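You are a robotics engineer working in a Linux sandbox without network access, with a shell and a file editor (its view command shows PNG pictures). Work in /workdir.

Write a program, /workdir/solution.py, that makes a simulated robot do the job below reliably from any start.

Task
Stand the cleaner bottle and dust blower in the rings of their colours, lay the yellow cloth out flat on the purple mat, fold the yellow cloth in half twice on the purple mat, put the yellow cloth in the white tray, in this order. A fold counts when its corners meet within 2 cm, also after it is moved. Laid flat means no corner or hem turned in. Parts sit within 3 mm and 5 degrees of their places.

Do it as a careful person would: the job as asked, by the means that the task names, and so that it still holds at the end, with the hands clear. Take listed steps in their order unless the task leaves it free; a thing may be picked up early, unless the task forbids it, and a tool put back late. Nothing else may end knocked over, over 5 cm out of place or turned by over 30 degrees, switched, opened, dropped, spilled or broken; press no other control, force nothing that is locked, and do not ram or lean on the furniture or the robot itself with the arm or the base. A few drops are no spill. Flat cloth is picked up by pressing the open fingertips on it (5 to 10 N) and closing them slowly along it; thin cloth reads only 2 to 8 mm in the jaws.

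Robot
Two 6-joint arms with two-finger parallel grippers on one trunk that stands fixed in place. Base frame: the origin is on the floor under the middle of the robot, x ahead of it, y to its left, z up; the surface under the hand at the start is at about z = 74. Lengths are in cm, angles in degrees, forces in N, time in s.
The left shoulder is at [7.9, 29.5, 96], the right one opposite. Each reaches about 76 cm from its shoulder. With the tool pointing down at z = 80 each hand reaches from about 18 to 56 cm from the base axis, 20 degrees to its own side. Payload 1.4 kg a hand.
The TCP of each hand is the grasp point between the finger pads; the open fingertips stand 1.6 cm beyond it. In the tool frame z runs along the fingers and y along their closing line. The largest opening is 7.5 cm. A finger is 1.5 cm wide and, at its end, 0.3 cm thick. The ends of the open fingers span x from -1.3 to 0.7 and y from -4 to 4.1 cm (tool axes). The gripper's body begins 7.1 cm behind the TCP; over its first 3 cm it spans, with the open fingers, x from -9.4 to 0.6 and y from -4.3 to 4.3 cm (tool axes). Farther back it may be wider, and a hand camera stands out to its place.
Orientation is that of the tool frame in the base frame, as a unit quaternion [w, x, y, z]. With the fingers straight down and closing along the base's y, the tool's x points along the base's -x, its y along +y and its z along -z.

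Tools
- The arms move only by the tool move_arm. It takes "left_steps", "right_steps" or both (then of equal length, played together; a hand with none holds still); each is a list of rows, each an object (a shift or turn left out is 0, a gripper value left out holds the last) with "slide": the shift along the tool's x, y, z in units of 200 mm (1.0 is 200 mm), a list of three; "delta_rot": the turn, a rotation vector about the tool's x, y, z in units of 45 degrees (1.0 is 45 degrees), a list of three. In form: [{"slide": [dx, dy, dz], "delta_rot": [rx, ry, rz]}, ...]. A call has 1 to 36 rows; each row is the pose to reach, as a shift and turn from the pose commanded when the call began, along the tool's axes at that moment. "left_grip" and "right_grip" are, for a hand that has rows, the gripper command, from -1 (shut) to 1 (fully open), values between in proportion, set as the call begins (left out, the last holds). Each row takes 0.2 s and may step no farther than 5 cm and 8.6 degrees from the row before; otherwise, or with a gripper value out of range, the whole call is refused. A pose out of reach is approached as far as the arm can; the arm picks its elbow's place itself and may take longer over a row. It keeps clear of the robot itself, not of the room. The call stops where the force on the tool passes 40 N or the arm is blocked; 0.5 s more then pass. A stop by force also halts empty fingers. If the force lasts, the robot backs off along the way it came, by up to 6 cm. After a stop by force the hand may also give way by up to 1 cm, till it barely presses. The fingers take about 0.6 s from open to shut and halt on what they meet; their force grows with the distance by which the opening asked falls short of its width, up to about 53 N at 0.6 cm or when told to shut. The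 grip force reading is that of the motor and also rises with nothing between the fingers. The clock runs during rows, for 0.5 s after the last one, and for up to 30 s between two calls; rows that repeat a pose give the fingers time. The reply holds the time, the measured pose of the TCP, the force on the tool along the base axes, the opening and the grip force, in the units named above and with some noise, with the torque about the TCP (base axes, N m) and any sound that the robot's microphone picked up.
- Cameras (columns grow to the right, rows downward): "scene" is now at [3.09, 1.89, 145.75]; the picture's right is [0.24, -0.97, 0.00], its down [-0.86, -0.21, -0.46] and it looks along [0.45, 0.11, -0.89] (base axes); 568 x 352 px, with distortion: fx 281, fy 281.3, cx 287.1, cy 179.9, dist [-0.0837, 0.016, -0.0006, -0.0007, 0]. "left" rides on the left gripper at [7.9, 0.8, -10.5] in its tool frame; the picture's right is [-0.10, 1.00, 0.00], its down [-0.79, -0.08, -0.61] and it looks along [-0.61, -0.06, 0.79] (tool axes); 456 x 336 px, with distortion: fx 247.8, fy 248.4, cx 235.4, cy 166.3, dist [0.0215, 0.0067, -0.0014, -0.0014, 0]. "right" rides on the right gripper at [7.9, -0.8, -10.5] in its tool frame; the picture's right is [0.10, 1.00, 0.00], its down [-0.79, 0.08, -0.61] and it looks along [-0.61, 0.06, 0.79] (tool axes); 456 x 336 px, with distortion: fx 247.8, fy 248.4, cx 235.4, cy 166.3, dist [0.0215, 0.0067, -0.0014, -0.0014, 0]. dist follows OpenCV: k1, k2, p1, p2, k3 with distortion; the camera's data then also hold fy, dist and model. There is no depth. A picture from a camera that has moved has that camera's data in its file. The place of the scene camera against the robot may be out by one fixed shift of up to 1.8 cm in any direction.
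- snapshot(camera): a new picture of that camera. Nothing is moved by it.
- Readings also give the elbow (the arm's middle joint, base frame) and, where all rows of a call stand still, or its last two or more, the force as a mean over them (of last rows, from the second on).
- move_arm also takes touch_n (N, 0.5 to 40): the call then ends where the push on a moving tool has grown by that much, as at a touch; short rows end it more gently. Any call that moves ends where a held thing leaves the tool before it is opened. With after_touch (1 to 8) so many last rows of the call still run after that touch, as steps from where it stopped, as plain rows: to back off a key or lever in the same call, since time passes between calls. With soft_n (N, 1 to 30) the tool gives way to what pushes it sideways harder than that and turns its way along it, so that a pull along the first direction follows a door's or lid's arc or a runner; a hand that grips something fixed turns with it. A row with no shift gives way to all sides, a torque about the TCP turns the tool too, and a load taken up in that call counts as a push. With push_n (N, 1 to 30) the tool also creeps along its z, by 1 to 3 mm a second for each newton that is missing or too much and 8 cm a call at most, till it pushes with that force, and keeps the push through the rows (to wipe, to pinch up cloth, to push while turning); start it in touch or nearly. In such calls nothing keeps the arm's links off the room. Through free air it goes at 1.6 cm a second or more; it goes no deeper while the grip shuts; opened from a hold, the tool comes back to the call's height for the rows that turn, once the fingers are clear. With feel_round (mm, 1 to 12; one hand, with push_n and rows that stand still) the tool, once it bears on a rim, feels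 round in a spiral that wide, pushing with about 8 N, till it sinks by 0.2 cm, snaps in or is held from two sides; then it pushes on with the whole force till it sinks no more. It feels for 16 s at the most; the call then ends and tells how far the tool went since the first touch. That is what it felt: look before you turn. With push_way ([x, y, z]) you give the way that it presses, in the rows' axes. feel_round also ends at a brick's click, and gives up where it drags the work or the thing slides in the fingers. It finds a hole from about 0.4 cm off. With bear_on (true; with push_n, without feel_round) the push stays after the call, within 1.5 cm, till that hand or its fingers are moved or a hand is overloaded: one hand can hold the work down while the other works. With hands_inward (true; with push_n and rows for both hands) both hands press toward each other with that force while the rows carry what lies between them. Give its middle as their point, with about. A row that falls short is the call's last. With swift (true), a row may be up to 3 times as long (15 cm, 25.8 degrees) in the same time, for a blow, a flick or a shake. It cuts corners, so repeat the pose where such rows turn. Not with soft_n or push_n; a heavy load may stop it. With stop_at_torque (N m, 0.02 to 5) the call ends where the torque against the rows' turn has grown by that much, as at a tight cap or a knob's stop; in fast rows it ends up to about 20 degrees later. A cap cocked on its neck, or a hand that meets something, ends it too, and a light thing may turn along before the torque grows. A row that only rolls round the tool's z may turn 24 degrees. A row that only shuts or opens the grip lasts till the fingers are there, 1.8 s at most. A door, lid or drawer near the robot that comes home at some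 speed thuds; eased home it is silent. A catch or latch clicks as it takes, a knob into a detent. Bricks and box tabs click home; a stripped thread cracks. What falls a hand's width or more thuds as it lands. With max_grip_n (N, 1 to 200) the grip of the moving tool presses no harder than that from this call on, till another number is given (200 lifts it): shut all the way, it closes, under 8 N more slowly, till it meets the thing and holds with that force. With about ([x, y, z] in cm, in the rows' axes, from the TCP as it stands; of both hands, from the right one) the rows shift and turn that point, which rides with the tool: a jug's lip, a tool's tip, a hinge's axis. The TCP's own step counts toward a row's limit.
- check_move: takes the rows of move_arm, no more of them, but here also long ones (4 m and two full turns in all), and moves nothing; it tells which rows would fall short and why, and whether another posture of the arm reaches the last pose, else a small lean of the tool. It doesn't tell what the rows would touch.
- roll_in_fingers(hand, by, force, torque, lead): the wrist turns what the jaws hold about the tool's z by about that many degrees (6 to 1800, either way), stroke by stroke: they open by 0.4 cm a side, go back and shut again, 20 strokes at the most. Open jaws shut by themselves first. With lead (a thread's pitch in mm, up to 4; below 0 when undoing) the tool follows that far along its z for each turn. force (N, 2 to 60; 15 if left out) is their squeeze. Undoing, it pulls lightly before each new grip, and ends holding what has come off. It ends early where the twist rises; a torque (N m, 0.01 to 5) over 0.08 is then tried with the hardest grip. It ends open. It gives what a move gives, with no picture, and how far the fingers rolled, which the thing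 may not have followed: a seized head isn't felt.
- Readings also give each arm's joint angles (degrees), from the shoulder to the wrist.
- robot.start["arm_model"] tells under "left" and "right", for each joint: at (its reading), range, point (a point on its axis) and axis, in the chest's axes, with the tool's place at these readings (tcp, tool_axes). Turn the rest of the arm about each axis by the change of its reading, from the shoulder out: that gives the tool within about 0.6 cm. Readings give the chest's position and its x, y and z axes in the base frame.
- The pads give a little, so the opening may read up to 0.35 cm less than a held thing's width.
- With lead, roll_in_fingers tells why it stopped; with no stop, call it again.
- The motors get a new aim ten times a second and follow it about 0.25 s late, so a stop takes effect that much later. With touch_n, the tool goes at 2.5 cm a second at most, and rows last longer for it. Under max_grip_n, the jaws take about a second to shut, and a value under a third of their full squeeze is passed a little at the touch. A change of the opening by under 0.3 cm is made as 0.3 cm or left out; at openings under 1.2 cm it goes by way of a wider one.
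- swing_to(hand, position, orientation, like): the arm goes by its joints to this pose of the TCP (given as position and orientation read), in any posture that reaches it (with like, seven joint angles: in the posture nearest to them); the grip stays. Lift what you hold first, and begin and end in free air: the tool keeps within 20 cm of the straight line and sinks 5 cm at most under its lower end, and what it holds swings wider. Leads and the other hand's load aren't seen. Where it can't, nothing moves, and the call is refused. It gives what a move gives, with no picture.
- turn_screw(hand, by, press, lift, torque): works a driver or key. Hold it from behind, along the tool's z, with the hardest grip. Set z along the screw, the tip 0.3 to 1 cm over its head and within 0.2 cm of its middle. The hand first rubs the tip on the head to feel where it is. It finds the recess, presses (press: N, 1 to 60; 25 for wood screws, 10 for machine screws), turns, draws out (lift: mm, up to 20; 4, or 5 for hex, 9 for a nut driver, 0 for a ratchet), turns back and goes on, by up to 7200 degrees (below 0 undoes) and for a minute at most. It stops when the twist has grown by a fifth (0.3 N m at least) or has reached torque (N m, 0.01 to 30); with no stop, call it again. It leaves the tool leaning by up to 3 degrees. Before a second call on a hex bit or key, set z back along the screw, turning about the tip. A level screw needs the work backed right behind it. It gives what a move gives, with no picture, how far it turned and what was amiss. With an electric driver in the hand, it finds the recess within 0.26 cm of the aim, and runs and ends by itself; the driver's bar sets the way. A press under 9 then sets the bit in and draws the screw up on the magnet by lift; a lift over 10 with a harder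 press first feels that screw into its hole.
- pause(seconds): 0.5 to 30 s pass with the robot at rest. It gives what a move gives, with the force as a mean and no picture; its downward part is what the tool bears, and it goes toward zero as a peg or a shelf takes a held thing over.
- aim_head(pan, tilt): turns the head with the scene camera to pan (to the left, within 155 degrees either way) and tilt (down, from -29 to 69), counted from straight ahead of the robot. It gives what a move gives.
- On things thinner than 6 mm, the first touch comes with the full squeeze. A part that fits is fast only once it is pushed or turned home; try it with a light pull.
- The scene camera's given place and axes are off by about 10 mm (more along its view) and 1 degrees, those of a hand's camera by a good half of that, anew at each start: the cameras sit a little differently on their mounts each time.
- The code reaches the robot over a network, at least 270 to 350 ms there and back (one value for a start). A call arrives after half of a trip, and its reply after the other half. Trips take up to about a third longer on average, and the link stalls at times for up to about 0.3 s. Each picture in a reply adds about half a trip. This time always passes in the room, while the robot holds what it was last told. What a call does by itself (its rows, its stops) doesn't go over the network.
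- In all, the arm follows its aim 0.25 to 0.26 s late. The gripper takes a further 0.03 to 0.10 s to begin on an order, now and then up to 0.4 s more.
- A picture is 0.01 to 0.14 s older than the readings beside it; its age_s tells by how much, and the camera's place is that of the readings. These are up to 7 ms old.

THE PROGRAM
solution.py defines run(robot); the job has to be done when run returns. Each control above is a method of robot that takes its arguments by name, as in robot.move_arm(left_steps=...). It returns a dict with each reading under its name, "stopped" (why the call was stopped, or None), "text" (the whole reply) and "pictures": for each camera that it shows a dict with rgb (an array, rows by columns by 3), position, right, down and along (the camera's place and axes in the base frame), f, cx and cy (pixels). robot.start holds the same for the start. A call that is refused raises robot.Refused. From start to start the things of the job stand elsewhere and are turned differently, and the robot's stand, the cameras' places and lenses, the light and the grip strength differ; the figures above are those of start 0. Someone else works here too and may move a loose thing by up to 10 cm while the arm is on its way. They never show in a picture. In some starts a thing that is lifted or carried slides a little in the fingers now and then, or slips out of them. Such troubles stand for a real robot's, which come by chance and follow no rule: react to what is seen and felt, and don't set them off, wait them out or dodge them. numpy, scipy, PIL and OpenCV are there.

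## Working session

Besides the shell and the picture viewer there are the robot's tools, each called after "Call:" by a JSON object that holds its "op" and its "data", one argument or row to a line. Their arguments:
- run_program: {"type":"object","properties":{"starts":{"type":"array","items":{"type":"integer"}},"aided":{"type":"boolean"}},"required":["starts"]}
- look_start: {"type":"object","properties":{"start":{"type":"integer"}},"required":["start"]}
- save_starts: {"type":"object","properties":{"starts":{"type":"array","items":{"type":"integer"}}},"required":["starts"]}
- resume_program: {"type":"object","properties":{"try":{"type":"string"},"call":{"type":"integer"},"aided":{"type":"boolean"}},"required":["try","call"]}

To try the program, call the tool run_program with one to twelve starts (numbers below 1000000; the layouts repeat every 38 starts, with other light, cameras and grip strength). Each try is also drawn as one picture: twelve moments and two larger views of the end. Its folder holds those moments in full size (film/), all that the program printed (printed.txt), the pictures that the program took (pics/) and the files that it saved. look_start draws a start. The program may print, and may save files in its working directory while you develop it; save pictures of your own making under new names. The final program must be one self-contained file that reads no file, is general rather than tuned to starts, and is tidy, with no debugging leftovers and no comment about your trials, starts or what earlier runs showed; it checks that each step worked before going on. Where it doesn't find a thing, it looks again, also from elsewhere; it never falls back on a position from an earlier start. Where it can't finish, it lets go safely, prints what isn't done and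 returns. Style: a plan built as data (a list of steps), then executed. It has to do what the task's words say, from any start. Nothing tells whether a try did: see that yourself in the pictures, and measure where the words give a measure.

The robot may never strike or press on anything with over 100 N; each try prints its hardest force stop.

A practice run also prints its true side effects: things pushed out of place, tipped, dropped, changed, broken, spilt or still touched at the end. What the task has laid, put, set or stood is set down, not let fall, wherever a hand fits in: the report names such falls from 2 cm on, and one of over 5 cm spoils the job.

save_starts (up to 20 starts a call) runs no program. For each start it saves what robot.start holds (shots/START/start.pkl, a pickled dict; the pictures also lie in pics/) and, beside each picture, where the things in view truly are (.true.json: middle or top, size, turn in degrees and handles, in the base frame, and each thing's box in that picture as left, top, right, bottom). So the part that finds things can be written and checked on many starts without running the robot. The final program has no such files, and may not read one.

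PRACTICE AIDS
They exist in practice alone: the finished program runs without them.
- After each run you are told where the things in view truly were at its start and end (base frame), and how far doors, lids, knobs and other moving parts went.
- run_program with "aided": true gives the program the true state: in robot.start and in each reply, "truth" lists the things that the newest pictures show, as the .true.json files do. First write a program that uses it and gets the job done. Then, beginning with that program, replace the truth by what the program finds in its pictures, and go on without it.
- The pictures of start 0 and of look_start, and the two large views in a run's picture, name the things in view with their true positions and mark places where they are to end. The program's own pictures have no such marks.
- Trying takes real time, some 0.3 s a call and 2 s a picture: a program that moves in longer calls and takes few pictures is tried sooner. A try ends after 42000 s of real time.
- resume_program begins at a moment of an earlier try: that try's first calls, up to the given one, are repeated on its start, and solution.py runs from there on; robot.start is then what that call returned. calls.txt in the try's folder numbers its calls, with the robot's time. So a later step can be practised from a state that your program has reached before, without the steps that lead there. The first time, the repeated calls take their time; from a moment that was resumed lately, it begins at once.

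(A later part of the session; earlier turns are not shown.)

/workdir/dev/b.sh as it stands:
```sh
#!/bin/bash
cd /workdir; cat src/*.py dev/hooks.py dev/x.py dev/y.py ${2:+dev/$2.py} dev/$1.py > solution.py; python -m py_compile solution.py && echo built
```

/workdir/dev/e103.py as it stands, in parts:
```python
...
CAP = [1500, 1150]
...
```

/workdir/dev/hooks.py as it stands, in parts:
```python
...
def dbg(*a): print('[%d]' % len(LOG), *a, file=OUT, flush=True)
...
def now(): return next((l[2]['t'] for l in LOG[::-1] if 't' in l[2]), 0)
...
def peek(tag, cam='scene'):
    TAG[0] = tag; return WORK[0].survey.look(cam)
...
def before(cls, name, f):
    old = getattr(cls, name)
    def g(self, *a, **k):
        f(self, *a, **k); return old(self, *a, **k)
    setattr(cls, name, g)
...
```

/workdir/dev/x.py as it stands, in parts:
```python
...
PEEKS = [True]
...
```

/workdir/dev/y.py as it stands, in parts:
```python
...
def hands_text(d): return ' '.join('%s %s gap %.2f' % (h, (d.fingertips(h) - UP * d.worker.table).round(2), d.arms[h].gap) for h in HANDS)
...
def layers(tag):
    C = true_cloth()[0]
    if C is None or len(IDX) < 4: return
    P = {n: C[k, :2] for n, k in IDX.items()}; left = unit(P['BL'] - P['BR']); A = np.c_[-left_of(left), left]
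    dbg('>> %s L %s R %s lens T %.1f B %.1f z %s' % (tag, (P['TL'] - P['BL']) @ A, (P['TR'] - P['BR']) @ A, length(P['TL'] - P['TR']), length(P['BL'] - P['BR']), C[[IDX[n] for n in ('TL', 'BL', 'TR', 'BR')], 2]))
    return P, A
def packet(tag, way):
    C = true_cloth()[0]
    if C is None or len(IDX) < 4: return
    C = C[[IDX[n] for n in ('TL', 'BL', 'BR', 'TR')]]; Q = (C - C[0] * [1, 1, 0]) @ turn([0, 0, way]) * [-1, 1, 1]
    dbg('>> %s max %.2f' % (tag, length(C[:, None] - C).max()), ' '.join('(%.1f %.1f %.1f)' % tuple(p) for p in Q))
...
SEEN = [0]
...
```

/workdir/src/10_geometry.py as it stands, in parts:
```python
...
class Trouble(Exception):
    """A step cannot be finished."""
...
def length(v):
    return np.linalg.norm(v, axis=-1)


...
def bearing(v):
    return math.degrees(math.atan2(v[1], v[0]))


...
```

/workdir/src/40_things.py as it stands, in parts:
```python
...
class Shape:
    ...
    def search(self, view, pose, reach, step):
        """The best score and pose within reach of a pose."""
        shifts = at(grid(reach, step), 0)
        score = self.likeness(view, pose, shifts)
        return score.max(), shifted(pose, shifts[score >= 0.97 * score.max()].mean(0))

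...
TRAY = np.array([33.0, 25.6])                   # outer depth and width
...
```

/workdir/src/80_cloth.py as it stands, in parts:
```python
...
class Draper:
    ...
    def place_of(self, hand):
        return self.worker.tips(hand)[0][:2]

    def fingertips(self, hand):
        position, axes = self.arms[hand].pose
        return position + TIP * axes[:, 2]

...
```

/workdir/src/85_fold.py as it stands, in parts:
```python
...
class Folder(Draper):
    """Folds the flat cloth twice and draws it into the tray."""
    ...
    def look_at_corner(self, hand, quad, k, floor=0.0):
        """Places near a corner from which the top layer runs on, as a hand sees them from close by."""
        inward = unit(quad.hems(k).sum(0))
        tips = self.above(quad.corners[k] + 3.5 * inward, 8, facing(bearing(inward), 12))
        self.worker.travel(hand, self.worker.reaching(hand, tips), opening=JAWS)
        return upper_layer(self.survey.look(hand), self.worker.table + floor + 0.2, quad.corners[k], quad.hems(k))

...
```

```bash
cd /workdir && cat > dev/g8.py <<'E'
import glob,re,sys,numpy as np
rows=[]
for b in sys.argv[1:]:
  for f in sorted(glob.glob('runs/%s_start*/dbg.txt'%b)):
    q=p=c=None
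    for l in open(f):
        m=re.search(r'(lying folded twice|in tray) .* tipsides \[(.*?)\] sides \[(.*?)\] ragged (\S+) blunt \[(.*?)\]',l)
        if m: q=m
        m=re.search(r'>> (PACKET|TRAY) max (\S+) (.*)',l)
        if m: p=m
        m=re.search(r'corner \w+ 3 (.*)',l)
        if m: c=m
        m=re.search(r'\[(\d+)\] == (FOLD|TRAY) (\w+)',l)
        if m and p and q and c:
            P=np.array([list(map(float,x.split())) for x in re.findall(r'\((.*?)\)',p[3])]); d2=np.linalg.norm(P[:,None,:2]-P[:,:2],axis=2).max()
            rows.append((m[2],float(p[2]),'%s:%s %s 3d %.1f 2d %.1f %s | seen %s sides [%s] rag %s bl [%s]'%(f[5:-8].replace('_start','s'),m[1],m[3],float(p[2]),d2,p[3].replace('(-0.0 0.0 ','(').replace('(0.0 0.0 ','('),c[1],q[3],q[4],q[5])))
for r in sorted(rows): print(r[0][0],re.sub(' +',' ',r[2]))
E
python dev/g8.py 149 150 151
```

```text
F 150s11:350 ok 3d 1.8 2d 1.7 (0.1) (1.6 -0.6 0.2) (1.6 0.1 0.3) (0.6 0.0 1.3) | seen [0.6 1.25] 1.39 sides [17.6 18.3 18.2 17.7] rag 0.7 bl [0.1 0.9 0.9 0.4]
F 151s1:375 BAD 3d 2.0 2d 2.0 (0.2) (1.4 0.7 0.1) (1.9 -0.6 0.2) (1.3 -0.1 1.7) | seen [1.45 1.45] 2.05 sides [18. 17.6 18.6 18.8] rag 0.9 bl [0.2 0.7 0.9 1.3]
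F 150s30:664 BAD 3d 2.2 2d 2.2 (0.1) (1.6 -0.1 0.1) (1.6 -1.5 0.3) (1.3 -1.5 1.2) | seen [1.9 0.95] 2.12 sides [17.1 18.3 18.3 17.3] rag 0.6 bl [0.5 0.8 0.9 0.7]
F 150s6:363 BAD 3d 2.3 2d 2.3 (0.1) (1.6 0.2 0.1) (2.0 -0.8 0.4) (1.5 -1.7 0.7) | seen [2.1 0.85] 2.27 sides [16.4 18.5 17.1 18.4] rag 1.1 bl [0.3 1.6 0.5 0.8]
F 151s5:461 BAD 3d 2.4 2d 2.0 (0.1) (0.4 1.4 0.9) (1.1 1.7 1.4) (-0.2 1.3 1.8) | seen [1.2 2.1] 2.42 sides [17.6 18.7 17.9 17.7] rag 0.9 bl [0.3 1.2 1.3 0.5]
F 151s5:477 BAD 3d 2.4 2d 2.0 (0.1) (0.4 1.4 0.9) (1.1 1.7 1.4) (-0.3 1.0 1.6) | seen [1.55 1.95] 2.49 sides [17.6 18.7 17.9 17.7] rag 0.9 bl [0.3 1.2 1.3 0.5]
F 151s1:392 BAD 3d 2.5 2d 1.9 (0.2) (1.3 0.8 0.1) (1.6 -0.5 0.3) (0.0 0.6 1.9) | seen [0.7 2.35] 2.45 sides [18.1 17.8 19.2 18.3] rag 0.7 bl [0.2 0.9 0.9 1. ]
F 150s30:396 BAD 3d 2.7 2d 2.6 (0.1) (0.6 0.3 0.2) (2.1 -0.3 1.6) (2.0 -1.7 0.7) | seen [2.3 1.05] 2.53 sides [18. 17.8 18.1 18.2] rag 0.9 bl [0.1 0.9 0.9 1. ]
F 151s3:349 BAD 3d 2.8 2d 2.8 (0.1) (0.8 1.0 0.1) (2.5 1.2 0.1) (0.1 0.9 1.1) | seen [1.45 2.4 ] 2.80 sides [18.6 18.3 18.9 17.8] rag 1.2 bl [0.6 1.7 1.3 0.4]
F 150s6:703 BAD 3d 2.9 2d 2.5 (0.1) (1.5 1.0 0.1) (1.8 0.3 0.1) (2.0 -1.4 1.5) | seen [2.85 0.7 ] 2.93 sides [17.9 17.8 18.3 18.4] rag 1.0 bl [1. 0.8 1.3 1.3]
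F 150s0:385 BAD 3d 2.9 2d 2.8 (0.1) (0.3 0.2 0.2) (2.8 -0.4 0.1) (2.6 -1.0 0.9) | seen [1.95 0.55] 2.03 sides [17.7 17.3 17.5 18.9] rag 1.0 bl [0.5 0.1 0.4 1.4]
F 150s7:316 BAD 3d 2.9 2d 3.0 (0.1) (2.0 0.2 0.1) (2.1 2.1 0.1) (1.3 0.2 0.5) | seen [2.25 1.5 ] 2.70 sides [18.8 18.3 18.6 18.4] rag 0.9 bl [0.1 1.3 1.1 0.7]
F 151s3:333 BAD 3d 3.0 2d 3.0 (0.1) (0.8 1.1 0.1) (2.6 1.4 0.1) (2.5 0.6 0.4) | seen [1.25 0.55] 1.37 sides [19. 18.2 18.7 18.1] rag 1.2 bl [0.6 1.7 1.2 0.4]
F 150s19:430 BAD 3d 3.0 2d 3.0 (0.4) (1.2 -0.9 0.1) (2.8 -1.1 0.5) (0.9 -2.6 0.8) | seen [1.65 2.25] 2.79 sides [17.3 17.4 18.3 18.8] rag 0.9 bl [0.1 0.5 0.5 1.1]
F 150s20:604 BAD 3d 3.3 2d 2.9 (0.1) (0.9 0.1 0.2) (1.2 0.1 0.7) (-1.6 -0.5 2.3) | seen [2.1 2. ] 2.90 sides [18. 17.5 19. 18.1] rag 0.7 bl [0.3 0.4 1.1 0.5]
F 150s0:768 BAD 3d 3.3 2d 2.8 (0.7) (-1.7 1.7 0.9) (-1.5 2.3 1.2) (-2.6 1.0 2.5) | seen [2. 2.5] 3.20 sides [17.8 17.8 17.3 18.3] rag 0.8 bl [0.6 0.5 0.3 1.1]
F 150s9:616 BAD 3d 3.4 2d 3.4 (0.2) (1.6 -0.3 0.1) (3.3 -0.6 0.5) (1.9 -1.1 0.5) | seen [1.85 1.45] 2.35 sides [17.8 17.7 18.6 18.7] rag 0.7 bl [0.2 0.6 0.9 0.9]
F 151s8:366 BAD 3d 3.8 2d 3.8 (0.3) (-0.5 -1.9 0.5) (3.2 -1.0 0.6) (0.3 1.0 0.3) | seen [0.45 3.1 ] 3.13 sides [17. 18.1 19.1 18.5] rag 1.7 bl [0.1 0.7 0.6 2.2]
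F 151s8:354 BAD 3d 3.8 2d 3.8 (0.3) (-0.5 -1.9 0.4) (3.2 -1.0 0.6) (0.3 1.0 0.3) | seen [0.5 3.1] 3.14 sides [17. 18.1 19.1 18.5] rag 1.7 bl [0.1 0.7 0.6 2.2]
F 151s23:359 BAD 3d 3.9 2d 3.8 (0.1) (0.9 2.9 0.1) (1.5 3.5 0.5) (0.2 1.7 1.2) | seen [2.55 1.8 ] 3.12 sides [17.4 17.4 18.7 17.4] rag 1.2 bl [0.4 0.2 1.6 0.2]
F 151s23:344 BAD 3d 4.9 2d 4.8 (0.1) (0.9 3.0 0.1) (0.5 4.8 0.5) (-1.3 4.0 1.2) | seen [1.5 2.45] 2.87 sides [17. 17.8 19.1 18.5] rag 1.3 bl [1. 0.3 1.9 0.5]
T 150s11:373 BAD 3d 1.5 2d 1.5 (0.5) (1.4 -0.6 0.7) (1.2 0.1 0.7) (0.5 -0.1 1.8) | seen [0.75 0.95] 1.21 sides [18.2 18.1 19.1 17.7] rag 0.8 bl [0.7 0.3 1.2 0.2]
T 151s5:500 BAD 3d 1.9 2d 1.1 (0.5) (0.1 0.9 1.6) (0.4 1.0 2.0) (-0.7 0.7 1.9) | seen [1.2 1.8] 2.16 sides [18.5 17.9 18.7 17.8] rag 1.6 bl [0.4 1.1 2.3 1.1]
T 150s30:419 BAD 3d 2.0 2d 1.9 (0.5) (0.4 0.2 0.7) (1.1 -0.3 1.8) (0.9 -1.6 1.2) | seen [2.05 0.85] 2.22 sides [18.3 17.5 18.8 18.2] rag 0.7 bl [0.4 0.1 0.8 0.9]
T 150s7:339 BAD 3d 2.0 2d 2.0 (0.5) (1.5 -0.3 0.5) (1.3 1.5 0.7) (-0.0 0.1 1.0) | seen [1.85 1.9 ] 2.65 sides [18.7 17.2 20. 19.6] rag 1.5 bl [1.7 1. 1.9 0.6]
T 150s30:687 ok 3d 2.0 2d 2.0 (0.5) (1.5 0.1 0.6) (1.7 -1.0 0.7) (1.4 -1.2 1.3) | seen [1.75 0.75] 1.90 sides [18. 17.7 18.9 18.1] rag 1.0 bl [0.5 0.4 1.4 0.3]
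T 150s6:387 BAD 3d 2.0 2d 2.0 (0.5) (1.1 -0.1 0.5) (0.9 -1.2 0.8) (0.5 -1.9 1.1) | seen [2.25 1.25] 2.57 sides [18. 17.7 19.9 18.6] rag 1.6 bl [1.5 2.1 1.2 0.7]
T 150s6:726 BAD 3d 2.3 2d 1.9 (0.5) (0.8 0.7 0.7) (0.7 0.2 0.9) (0.0 -1.0 2.1) | seen [2.35 1.15] 2.62 sides [17.9 17.5 18.3 18.2] rag 0.6 bl [0.3 0.5 1. 0.3]
T 151s1:415 BAD 3d 2.4 2d 1.7 (0.5) (1.2 0.3 0.5) (1.4 -0.9 0.7) (0.1 0.1 2.5) | seen [1.25 2.2 ] 2.53 sides [17.9 17.6 19.6 18.3] rag 0.8 bl [1.1 0.7 1.3 0.5]
T 150s9:639 ok 3d 2.6 2d 2.5 (0.6) (1.7 -0.8 0.8) (2.4 -0.8 1.2) (1.1 -1.2 1.2) | seen [1.65 1.05] 1.96 sides [18.3 17.3 18.8 18.7] rag 0.7 bl [0.6 0.3 0.8 1. ]
T 151s3:379 BAD 3d 2.8 2d 2.8 (0.5) (0.6 0.7 0.6) (2.6 1.0 0.5) (1.3 0.9 1.0) | seen [0.95 1.35] 1.65 sides [19.7 18.8 19.1 17.9] rag 0.7 bl [0.8 0.7 1. 0.1]
T 150s19:453 BAD 3d 2.9 2d 2.8 (0.6) (0.6 -0.9 0.6) (1.0 -1.1 1.4) (-0.9 -2.7 1.3) | seen [1.4 1.95] 2.40 sides [17.8 16.8 18.6 18.9] rag 0.7 bl [1.1 0.4 0.6 1. ]
T 150s20:627 BAD 3d 3.3 2d 2.6 (0.5) (0.8 -0.0 0.6) (1.0 -0.0 1.3) (-1.5 -0.8 2.8) | seen [2.2 1.8] 2.84 sides [18. 17.5 18.3 17.6] rag 0.6 bl [0.5 0.5 1. 0.4]
T 151s8:389 BAD 3d 3.7 2d 3.6 (0.7) (-1.4 -2.0 1.0) (2.1 -1.4 1.9) (-0.5 0.7 1.4) | seen [0.65 3. ] 3.07 sides [18.9 17.4 20.1 18.5] rag 1.8 bl [0.9 0.5 0.6 2.4]
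T 150s0:408 BAD 3d 3.7 2d 3.6 (0.5) (0.3 -0.2 0.5) (3.0 -1.9 0.5) (2.6 -2.5 1.2) | seen [2.6 0.65] 2.68 sides [18.9 16.7 18.8 19.1] rag 1.4 bl [0.3 0.3 1.1 1.7]
T 151s23:383 BAD 3d 3.8 2d 3.8 (0.5) (0.8 2.8 0.5) (1.1 3.6 1.0) (-0.3 2.0 1.4) | seen [2.1 2.1] 2.97 sides [19.8 18.3 19.5 17.6] rag 1.2 bl [1.1 1.3 1.5 0.5]
```

```bash
cd /workdir && mkdir -p old/v18 && cp src/*.py old/v18/ && python - <<'E'
s=open('dev/e103.py').read()
s=s[:s.index("CAP = [")]+'''CAP = [640, 520]
def _cap(s, *a):
    if isinstance(s, Spreader) and now() > CAP[0]: raise Trouble('time cap')
before(Spreader, 'lay_by_hem', _cap); before(Spreader, 'open_out', _cap); before(Spreader, 'trail', _cap)
def _cap2(s, *a):
    if now() > CAP[0] + 90: raise Trouble('time cap')
before(Spreader, 'mend', _cap2)
def _again(s):
    dbg('== ATTEMPT t=%.0f' % now())
    if now() > CAP[1]: raise Trouble('time cap')
before(Spreader, 'spread', _again)
_check = Folder.check_corners
def check_corners(s, hand, quad, floor, longest):
    try: _check(s, hand, quad, floor, longest); ok = True
    except Setback: ok = False
    dbg('== %s %s seen %.2f longest %.1f t=%.0f' % ('TRAY' if floor else 'FOLD', 'ok' if ok else 'BAD', SEEN[0], quad.sides.max(), now()))
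    if not floor: s.look_at_corner(hand, quad, 0)
Folder.check_corners = check_corners
_carry2 = Folder.carry
def carry(s, ways, **k):
    f = sys._getframe(1)
    PEEKS.clear()
    try: _carry2(s, ways, **k)
    finally: PEEKS.append(1)
    if f.f_code.co_name == 'fold':
        dbg('   apart told %.2f is %.2f' % (length(s.place_of('left') - s.place_of('right')), length((s.fingertips('left') - s.fingertips('right'))[:2])), hands_text(s))
        peek('carried'); packet('carried', bearing(f.f_locals['way'])) if f.f_locals['tilt'] else layers('carried')
Folder.carry = carry
'''
open('dev/e105.py','w').write(s)
E
bash dev/b.sh e105; sed -n '/^PEEKS = \[True\]/,$p' dev/x.py
```

```text
built
PEEKS = [True]
def ends_text(s, hand, along):
    C = true_cloth()[0]
    if C is None: return ''
    D = length(C[:, :2] - s.fingertips(hand)[:2]); side = (C[:, :2] - s.fingertips(hand)[:2]) @ along
    return '%s gap %.2f +%s -%s' % (hand, s.arms[hand].gap, D[side > 0].round(1), D[side < 0].round(1))
def _fold(s, ahead, end, way, tilt):
    if PEEKS: peek('pinched'); dbg('   held', *[ends_text(s, h, ahead) for h in HANDS])
def resumed(robot, state):
    w = load_state(robot, state); WORK.append(1); open('state.txt', 'w').write(state)
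    for a in w.arms.values(): a.told = a.read; a.adrift = True
    w.rig.move({h: a.goal for h, a in w.arms.items()})
    return w
def run_number(): return int(os.getcwd().split('/')[-1].split('_')[0])
whole = run
def guarded(f):
    def run(robot):
        try: f(robot)
        except (Trouble, Setback) as e: dbg('TROUBLE', e); peek('trouble')
        except Exception: dbg('CRASH', traceback.format_exc())
        finally: dbg('== END t=%.0f' % now()); dump(robot, TAGS)
    return run


after(Folder, 'hem_misses', lambda s, r, *a: dbg('   misses L %.2f R %.2f' % (r['left'], r['right'])))
after(Folder, 'scoop', lambda s, r: dbg('   scooped gap', s.arms['left'].gap, 'tips in %.1f' % r[1], 'h %.1f' % s.height('left')))
before(Draper, 'slide', lambda s, shifts, *a, **k: dbg('   slide', *['%s %s by %s' % (h, s.on_bench(s.fingertips(h)).round(), v.round(1)) for h, v in shifts.items()]))
for _n in ('stretch', 'smooth'):
    after(Spreader, _n, lambda s, r, q, place, n=_n: dbg('-- %s' % n, place, 'done' if r else 'NOT REACHED', 't=%.0f' % now()))
def true_thing(thing): return next((t for t in LOG[-1][2].get('truth', []) + LOG[-2][2].get('truth', []) if thing.name in t['name']), None)
def _sight(s, r, hand, thing, hold, spot=None):
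    t = true_thing(thing); tm = truth(s.rig.robot, 'mat', True); txt = ''
    if r:
        foot, frame = s.held_pose(hand, r[0]); A = turn([0, 0, bearing(s.worker.arms[hand].pose[1][:, 1]) - 90])
        txt += ' hold %s tilt %s' % (r[0][0].round(1), np.degrees((frame[:, 2] @ A)[:2]).round())
        if spot is not None: txt += ' off %s' % ((foot - r[1]) @ A)
        if spot is not None and t and tm: txt += ' ERR %s' % ((foot + frame[:, 2] * thing.height / 2 - r[1] - (np.array(t['centre']) - tm['top'] - [-1.6, 43.3 if thing is BOTTLE else 33.3, .4])) @ A)
    dbg('   sight', txt, 'true tilt', t and t['tilt'])
after(Stander, 'sight', _sight)
after(Stander, 'stands', lambda s, r, v, t: dbg('   stands', v.name, r))
after(Stander, 'locate', lambda s, r, t, *a: dbg('-- locate', t.name, (s.poses[t][0] + s.poses[t][1][:, 2] * t.height / 2).round(1), s.poses[t][1][:, 2], 'true', {k: v for k, v in (truth(s.rig.robot, t.name) or {}).items() if k in ('centre', 'tilt')}, 't=%.0f' % now()))
after(Stander, 'pick', lambda s, r, h, t, g: dbg('-- pick', h, short(r)))
after(Stander, 'set_down', lambda s, r, h, t, hold, spot, ring: dbg('-- set_down ring', ring, r[0]))
after(Stander, 'lower', lambda s, r, *a: dbg('   lower %.2f' % r))
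```

Call:
{"op": "run_program", "data": {
  "starts": [0,4,6,7,9,11,17,18,19,20,24,25],
  "aided": true
}}

```text
start 0: the program ran to its end; ended at 676 s after 278 calls; force stops 0; side effects: none; picture: runs/152_start0/film.png
truly, at the start (base frame, cm): blue screen cleaner bottle middle [42.9, 16.1, 81.2], turned -69.0 degrees; red dust blower middle [60.9, 7.5, 80.4], turned 2.0 degrees; yellow cloth middle [43.9, -23.8, 75.8], its own corners [[37.6, -19.3, 74.1], [36.0, -30.8, 74.1], [51.3, -24.1, 74.1], [43.5, -15.6, 74.5]], 25% lying open; purple mat top [54.6, 8.6, 74.0], turned -90.0 degrees; white tray top [36.8, 46.9, 74.4], turned -90.0 degrees; white tray middle [40.6, 46.9, 75.8], turned -90.0 degrees
truly, at the end (base frame, cm): blue screen cleaner bottle middle [53.0, 51.8, 81.6], turned -22.0 degrees; red dust blower middle [52.9, 41.9, 80.8], turned 54.0 degrees; yellow cloth middle [43.3, -14.8, 75.3], its own corners [[41.5, -4.9, 74.7], [51.2, -22.2, 74.6], [46.8, -7.6, 74.8], [33.0, 0.4, 75.3]], 30% lying open; purple mat top [54.6, 8.6, 74.0], turned -90.0 degrees; white tray top [36.8, 46.9, 74.4], turned -90.0 degrees; white tray middle [40.6, 46.9, 75.8], turned -90.0 degrees; disk holder middle [37.6, 74.8, 75.6], turned -90.0 degrees
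Stopped: time cap. Not done: lay the yellow cloth flat on the mat; fold the yellow cloth in half; fold the yellow cloth in half again; put the yellow cloth in the tray.

start 4: the program ran to its end; ended at 929 s after 466 calls; force stops 0; side effects: none; picture: runs/152_start4/film.png
truly, at the start (base frame, cm): blue screen cleaner bottle middle [49.1, 24.4, 81.2], turned 36.0 degrees; red dust blower middle [50.1, 7.2, 80.4], turned 51.0 degrees; yellow cloth middle [43.5, -26.6, 75.7], its own corners [[40.3, -21.2, 74.1], [33.9, -28.8, 74.3], [50.4, -29.6, 74.1], [47.3, -19.0, 74.1]], 27% lying open; purple mat top [54.6, 8.6, 74.0], turned -90.0 degrees; white tray top [36.8, 46.9, 74.4], turned -90.0 degrees; white tray middle [40.6, 46.9, 75.8], turned -90.0 degrees; red-taped hard disk middle [37.6, 74.8, 79.6], turned -90.0 degrees; disk holder middle [37.6, 74.8, 75.6], turned -90.0 degrees
truly, at the end (base frame, cm): blue screen cleaner bottle middle [52.9, 51.8, 81.6], turned 69.0 degrees; red dust blower middle [53.1, 42.0, 80.8], turned 107.0 degrees; yellow cloth middle [44.8, 7.7, 74.7], its own corners [[49.3, -8.2, 74.6], [48.5, -7.3, 74.5], [30.6, 7.6, 74.6], [30.6, 9.2, 74.1]], 40% lying open; purple mat top [54.6, 8.6, 74.0], turned -90.0 degrees; white tray top [36.8, 46.9, 74.4], turned -90.0 degrees; white tray middle [40.6, 46.9, 75.8], turned -90.0 degrees; disk holder middle [37.6, 74.8, 75.6], turned -90.0 degrees
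Once more, since the yellow cloth did not come along: lay the yellow cloth flat on the mat.
Stopped: time cap. Not done: lay the yellow cloth flat on the mat; fold the yellow cloth in half; fold the yellow cloth in half again; put the yellow cloth in the tray.

start 6: the program ran to its end; ended at 818 s after 385 calls; force stops 0; side effects: none; picture: runs/152_start6/film.png
truly, at the start (base frame, cm): blue screen cleaner bottle middle [49.2, 10.1, 81.2], turned 89.0 degrees; red dust blower middle [37.9, 0.4, 80.4], turned 87.0 degrees; yellow cloth middle [39.1, -34.7, 75.8], its own corners [[34.4, -30.3, 74.1], [31.2, -40.1, 74.1], [46.5, -34.6, 74.1], [38.6, -27.0, 74.7]], 25% lying open; purple mat top [49.6, -1.4, 74.0], turned -90.0 degrees; white tray top [31.8, 36.9, 74.4], turned -90.0 degrees; white tray middle [35.6, 36.9, 75.8], turned -90.0 degrees; red-taped hard disk middle [32.6, 64.8, 79.6], turned -90.0 degrees; disk holder middle [32.6, 64.8, 75.6], turned -90.0 degrees; hard disk middle [32.6, 78.2, 80.4], turned -90.0 degrees; blue hold-down bar middle [32.6, 84.8, 86.1], turned -90.0 degrees; disk dock middle [32.6, 84.8, 80.7], turned -90.0 degrees
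truly, at the end (base frame, cm): blue screen cleaner bottle middle [48.1, 42.0, 81.6], turned 133.0 degrees; red dust blower middle [48.1, 32.0, 80.8], turned 165.0 degrees; yellow cloth middle [32.1, 37.1, 74.8], its own corners [[25.1, 27.1, 75.4], [24.5, 28.8, 75.5], [24.1, 28.4, 74.5], [24.9, 27.2, 75.2]], 27% lying open; purple mat top [49.6, -1.4, 74.0], turned -90.0 degrees; white tray top [31.8, 36.9, 74.4], turned -90.0 degrees; white tray middle [35.6, 36.9, 75.8], turned -90.0 degrees; red-taped hard disk middle [32.6, 64.8, 79.6], turned -90.0 degrees; disk holder middle [32.6, 64.8, 75.6], turned -90.0 degrees

start 7: the program ran to its end; ended at 958 s after 455 calls; force stops 0; side effects: none; picture: runs/152_start7/film.png
truly, at the start (base frame, cm): blue screen cleaner bottle middle [50.0, 16.2, 81.2], turned -26.0 degrees; red dust blower middle [31.4, 22.7, 80.4], turned 3.0 degrees; yellow cloth middle [47.6, -32.1, 75.9], its own corners [[46.0, -26.2, 74.1], [38.4, -33.7, 74.1], [53.2, -36.9, 74.1], [50.0, -25.2, 74.6]], 25% lying open; purple mat top [49.6, 3.6, 74.0], turned -90.0 degrees; white tray top [31.8, 41.9, 74.4], turned -90.0 degrees; white tray middle [35.6, 41.9, 75.8], turned -90.0 degrees; red-taped hard disk middle [32.6, 69.8, 79.6], turned -90.0 degrees; disk holder middle [32.6, 69.8, 75.6], turned -90.0 degrees; hard disk middle [32.6, 83.2, 80.4], turned -90.0 degrees
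truly, at the end (base frame, cm): blue screen cleaner bottle middle [48.0, 47.0, 81.6], turned 14.0 degrees; red dust blower middle [48.0, 37.1, 80.8], turned 74.0 degrees; yellow cloth middle [32.1, 43.4, 74.9], its own corners [[22.8, 33.9, 74.5], [24.7, 35.6, 74.5], [25.0, 35.4, 74.5], [23.1, 35.6, 74.8]], 28% lying open; purple mat top [49.6, 3.6, 74.0], turned -90.0 degrees; white tray top [31.8, 41.9, 74.4], turned -90.0 degrees; white tray middle [35.6, 41.9, 75.8], turned -90.0 degrees; red-taped hard disk middle [32.6, 69.8, 79.6], turned -90.0 degrees; disk holder middle [32.6, 69.8, 75.6], turned -90.0 degrees

start 9: the program ran to its end; ended at 679 s after 275 calls; force stops 0; side effects: none; picture: runs/152_start9/film.png
truly, at the start (base frame, cm): blue screen cleaner bottle middle [41.1, 13.7, 81.2], turned -42.0 degrees; red dust blower middle [38.4, 1.0, 80.4], turned -60.0 degrees; yellow cloth middle [43.7, -37.0, 76.0], its own corners [[39.2, -33.6, 74.1], [36.5, -43.1, 74.1], [51.5, -36.6, 74.1], [42.5, -29.6, 76.3]], 24% lying open; purple mat top [49.6, 3.6, 74.0], turned -90.0 degrees; white tray top [31.8, 41.9, 74.4], turned -90.0 degrees; white tray middle [35.6, 41.9, 75.8], turned -90.0 degrees; red-taped hard disk middle [32.6, 69.8, 79.6], turned -90.0 degrees; disk holder middle [32.6, 69.8, 75.6], turned -90.0 degrees; hard disk middle [32.6, 83.2, 80.4], turned -90.0 degrees
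truly, at the end (base frame, cm): blue screen cleaner bottle middle [48.0, 46.8, 81.6], turned 4.0 degrees; red dust blower middle [48.0, 37.1, 80.8], turned 4.0 degrees; yellow cloth middle [38.3, -26.6, 75.2], its own corners [[34.1, -10.5, 76.1], [42.0, -34.7, 76.0], [40.6, -15.1, 75.8], [39.7, -28.0, 76.8]], 25% lying open; purple mat top [49.6, 3.6, 74.0], turned -90.0 degrees; white tray top [31.8, 41.9, 74.4], turned -90.0 degrees; white tray middle [35.6, 41.9, 75.8], turned -90.0 degrees; red-taped hard disk middle [32.6, 69.8, 79.6], turned -90.0 degrees; disk holder middle [32.6, 69.8, 75.6], turned -90.0 degrees
Stopped: time cap. Not done: lay the yellow cloth flat on the mat; fold the yellow cloth in half; fold the yellow cloth in half again; put the yellow cloth in the tray.

start 11: the program ran to its end; ended at 743 s after 351 calls; force stops 0; side effects: none; picture: runs/152_start11/film.png
truly, at the start (base frame, cm): blue screen cleaner bottle middle [43.2, -5.4, 81.2], turned 118.0 degrees; red dust blower middle [47.1, 7.5, 80.4], turned 110.0 degrees; yellow cloth middle [51.2, -30.3, 75.8], its own corners [[46.8, -26.7, 74.1], [43.6, -37.5, 74.9], [58.3, -29.8, 74.1], [52.0, -20.6, 74.1]], 28% lying open; purple mat top [59.6, 3.6, 74.0], turned -90.0 degrees; white tray top [41.8, 41.9, 74.4], turned -90.0 degrees; white tray middle [45.6, 41.9, 75.8], turned -90.0 degrees; red-taped hard disk middle [42.6, 69.8, 79.6], turned -90.0 degrees; disk holder middle [42.6, 69.8, 75.6], turned -90.0 degrees; hard disk middle [42.6, 83.2, 80.4], turned -90.0 degrees
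truly, at the end (base frame, cm): blue screen cleaner bottle middle [57.9, 46.7, 81.6], turned -180.0 degrees; red dust blower middle [58.0, 37.0, 80.8], turned 147.0 degrees; yellow cloth middle [44.1, 5.3, 74.4], its own corners [[52.7, -13.4, 74.1], [28.0, 10.2, 74.1], [25.3, 13.1, 74.1], [50.5, -10.8, 74.3]], 50% lying open; purple mat top [59.6, 3.6, 74.0], turned -90.0 degrees; white tray top [41.8, 41.9, 74.4], turned -90.0 degrees; white tray middle [45.6, 41.9, 75.8], turned -90.0 degrees; red-taped hard disk middle [42.6, 69.8, 79.6], turned -90.0 degrees; disk holder middle [42.6, 69.8, 75.6], turned -90.0 degrees
Once more, since the yellow cloth does not lie folded on the mat: lay the yellow cloth flat on the mat.
Stopped: time cap. Not done: lay the yellow cloth flat on the mat; fold the yellow cloth in half; fold the yellow cloth in half again; put the yellow cloth in the tray.

start 17: the program ran to its end; ended at 710 s after 353 calls; force stops 0; side effects: none; picture: runs/152_start17/film.png
truly, at the start (base frame, cm): blue screen cleaner bottle middle [48.7, -5.1, 81.2], turned -162.0 degrees; red dust blower middle [48.8, 9.2, 80.4], turned 52.0 degrees; yellow cloth middle [52.7, -32.6, 75.7], its own corners [[50.0, -27.2, 74.1], [43.7, -36.0, 74.3], [59.5, -34.9, 74.1], [55.4, -25.3, 74.1]], 26% lying open; purple mat top [54.6, 3.6, 74.0], turned -90.0 degrees; white tray top [36.8, 41.9, 74.4], turned -90.0 degrees; white tray middle [40.6, 41.9, 75.8], turned -90.0 degrees; red-taped hard disk middle [37.6, 69.8, 79.6], turned -90.0 degrees; disk holder middle [37.6, 69.8, 75.6], turned -90.0 degrees; hard disk middle [37.6, 83.2, 80.4], turned -90.0 degrees
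truly, at the end (base frame, cm): blue screen cleaner bottle middle [52.9, 47.1, 81.6], turned -102.0 degrees; red dust blower middle [52.9, 37.1, 80.8], turned 85.0 degrees; yellow cloth middle [36.3, 42.1, 74.8], its own corners [[27.3, 33.7, 75.3], [28.4, 34.2, 75.3], [27.7, 34.0, 74.5], [27.8, 33.4, 75.0]], 25% lying open; purple mat top [54.6, 3.6, 74.0], turned -90.0 degrees; white tray top [36.8, 41.9, 74.4], turned -90.0 degrees; white tray middle [40.6, 41.9, 75.8], turned -90.0 degrees; red-taped hard disk middle [37.6, 69.8, 79.6], turned -90.0 degrees; disk holder middle [37.6, 69.8, 75.6], turned -90.0 degrees

start 18: the program ran to its end; ended at 753 s after 372 calls; force stops 0; side effects: none; picture: runs/152_start18/film.png
truly, at the start (base frame, cm): blue screen cleaner bottle middle [47.0, 19.5, 81.2], turned 178.0 degrees; red dust blower middle [37.3, 13.3, 80.4], turned 15.0 degrees; yellow cloth middle [48.9, -26.8, 75.9], its own corners [[44.6, -23.1, 74.1], [39.8, -31.6, 74.3], [53.0, -29.8, 74.7], [48.4, -19.3, 74.8]], 25% lying open; purple mat top [54.6, 8.6, 74.0], turned -90.0 degrees; white tray top [36.8, 46.9, 74.4], turned -90.0 degrees; white tray middle [40.6, 46.9, 75.8], turned -90.0 degrees; red-taped hard disk middle [37.6, 74.8, 79.6], turned -90.0 degrees; disk holder middle [37.6, 74.8, 75.6], turned -90.0 degrees; hard disk middle [37.6, 88.2, 80.4], turned -90.0 degrees
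truly, at the end (base frame, cm): blue screen cleaner bottle middle [53.0, 51.9, 81.6], turned -141.0 degrees; red dust blower middle [53.0, 41.9, 80.8], turned 60.0 degrees; yellow cloth middle [48.8, 1.7, 74.5], its own corners [[52.9, -9.4, 74.4], [52.7, -9.0, 75.0], [52.7, -9.2, 74.1], [56.7, -8.0, 74.2]], 28% lying open; purple mat top [54.6, 8.6, 74.0], turned -90.0 degrees; white tray top [36.8, 46.9, 74.4], turned -90.0 degrees; white tray middle [40.6, 46.9, 75.8], turned -90.0 degrees
Once more, since the yellow cloth does not lie folded twice on the mat: lay the yellow cloth flat on the mat.
Stopped: time cap. Not done: lay the yellow cloth flat on the mat; fold the yellow cloth in half; fold the yellow cloth in half again; put the yellow cloth in the tray.

start 19: the program ran to its end; ended at 792 s after 374 calls; force stops 0; side effects: none; picture: runs/152_start19/film.png
truly, at the start (base frame, cm): blue screen cleaner bottle middle [38.4, 24.7, 81.2], turned -97.0 degrees; red dust blower middle [31.0, 6.6, 80.4], turned -94.0 degrees; yellow cloth middle [48.4, -26.4, 75.9], its own corners [[44.4, -21.8, 74.1], [38.3, -30.5, 75.1], [56.9, -28.7, 74.1], [51.8, -18.6, 74.1]], 25% lying open; purple mat top [49.6, 8.6, 74.0], turned -90.0 degrees; white tray top [31.8, 46.9, 74.4], turned -90.0 degrees; white tray middle [35.6, 46.9, 75.8], turned -90.0 degrees
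truly, at the end (base frame, cm): blue screen cleaner bottle middle [48.0, 51.9, 81.6], turned -60.0 degrees; red dust blower middle [48.1, 42.0, 80.8], turned -4.0 degrees; yellow cloth middle [32.6, 48.4, 74.9], its own corners [[23.0, 42.1, 74.5], [25.6, 38.8, 74.7], [24.7, 39.1, 74.6], [23.3, 41.1, 75.0]], 27% lying open; purple mat top [49.6, 8.6, 74.0], turned -90.0 degrees; white tray top [31.8, 46.9, 74.4], turned -90.0 degrees; white tray middle [35.6, 46.9, 75.8], turned -90.0 degrees; disk holder middle [32.6, 74.8, 75.6], turned -90.0 degrees

start 20: the program ran to its end; ended at 804 s after 397 calls; force stops 0; side effects: none; picture: runs/152_start20/film.png
truly, at the start (base frame, cm): blue screen cleaner bottle middle [46.3, 17.3, 81.2], turned -64.0 degrees; red dust blower middle [37.2, 22.2, 80.4], turned 153.0 degrees; yellow cloth middle [39.8, -32.1, 75.8], its own corners [[36.9, -27.0, 74.1], [31.0, -35.6, 74.1], [44.9, -36.0, 74.1], [42.7, -24.6, 74.8]], 25% lying open; purple mat top [54.6, 3.6, 74.0], turned -90.0 degrees; white tray top [36.8, 41.9, 74.4], turned -90.0 degrees; white tray middle [40.6, 41.9, 75.8], turned -90.0 degrees; red-taped hard disk middle [37.6, 69.8, 79.6], turned -90.0 degrees; disk holder middle [37.6, 69.8, 75.6], turned -90.0 degrees
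truly, at the end (base frame, cm): blue screen cleaner bottle middle [53.1, 47.0, 81.6], turned -27.0 degrees; red dust blower middle [52.8, 36.9, 80.8], turned 175.0 degrees; yellow cloth middle [37.7, 41.6, 74.8], its own corners [[28.4, 33.2, 74.9], [30.8, 32.3, 74.7], [30.6, 33.7, 75.9], [28.7, 33.6, 74.6]], 27% lying open; purple mat top [54.6, 3.6, 74.0], turned -90.0 degrees; white tray top [36.8, 41.9, 74.4], turned -90.0 degrees; white tray middle [40.6, 41.9, 75.8], turned -90.0 degrees; red-taped hard disk middle [37.6, 69.8, 79.6], turned -90.0 degrees; disk holder middle [37.6, 69.8, 75.6], turned -90.0 degrees

start 24: the program ran to its end; ended at 718 s after 329 calls; force stops 0; side effects: none; picture: runs/152_start24/film.png
truly, at the start (base frame, cm): blue screen cleaner bottle middle [41.9, 11.4, 81.2], turned 163.0 degrees; red dust blower middle [31.1, 8.0, 80.4], turned -89.0 degrees; yellow cloth middle [48.5, -33.1, 75.9], its own corners [[43.7, -28.8, 74.1], [40.8, -38.7, 74.1], [54.1, -33.9, 74.1], [51.6, -24.7, 74.1]], 24% lying open; purple mat top [49.6, 3.6, 74.0], turned -90.0 degrees; white tray top [31.8, 41.9, 74.4], turned -90.0 degrees; white tray middle [35.6, 41.9, 75.8], turned -90.0 degrees
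truly, at the end (base frame, cm): blue screen cleaner bottle middle [48.0, 46.9, 81.6], turned -148.0 degrees; red dust blower middle [48.1, 36.9, 80.8], turned -38.0 degrees; yellow cloth middle [53.2, 5.6, 74.8], its own corners [[63.2, 0.0, 74.1], [67.6, 8.6, 74.2], [55.8, -7.2, 75.3], [56.0, -7.4, 74.2]], 34% lying open; purple mat top [49.6, 3.6, 74.0], turned -90.0 degrees; white tray top [31.8, 41.9, 74.4], turned -90.0 degrees; white tray middle [35.6, 41.9, 75.8], turned -90.0 degrees; red-taped hard disk middle [32.6, 69.8, 79.6], turned -90.0 degrees; disk holder middle [32.6, 69.8, 75.6], turned -90.0 degrees
Once more, since the yellow cloth does not lie folded twice on the mat: lay the yellow cloth flat on the mat.
Stopped: time cap. Not done: lay the yellow cloth flat on the mat; fold the yellow cloth in half; fold the yellow cloth in half again; put the yellow cloth in the tray.

start 25: the program ran to its end; ended at 688 s after 274 calls; force stops 0; side effects: none; picture: runs/152_start25/film.png
truly, at the start (base frame, cm): blue screen cleaner bottle middle [54.1, 12.4, 81.2], turned -143.0 degrees; red dust blower middle [45.7, 4.3, 80.4], turned 113.0 degrees; yellow cloth middle [46.8, -34.9, 75.9], its own corners [[41.6, -32.8, 74.1], [39.1, -41.9, 74.4], [54.7, -33.7, 74.3], [44.8, -27.9, 74.1]], 26% lying open; white tray top [31.8, 41.9, 74.4], turned -90.0 degrees; white tray middle [35.6, 41.9, 75.8], turned -90.0 degrees
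truly, at the end (base frame, cm): blue screen cleaner bottle middle [48.0, 46.9, 81.6], turned -100.0 degrees; red dust blower middle [48.1, 36.9, 80.8], turned 155.0 degrees; yellow cloth middle [51.2, 2.7, 74.4], its own corners [[41.6, 25.1, 74.4], [31.5, -8.5, 75.0], [64.1, -16.7, 75.8], [55.1, 11.6, 76.1]], 76% lying open; purple mat top [49.6, 3.6, 74.0], turned -90.0 degrees; white tray top [31.8, 41.9, 74.4], turned -90.0 degrees; white tray middle [35.6, 41.9, 75.8], turned -90.0 degrees; disk holder middle [32.6, 69.8, 75.6], turned -90.0 degrees
Stopped: time cap. Not done: lay the yellow cloth flat on the mat; fold the yellow cloth in half; fold the yellow cloth in half again; put the yellow cloth in the tray.
```

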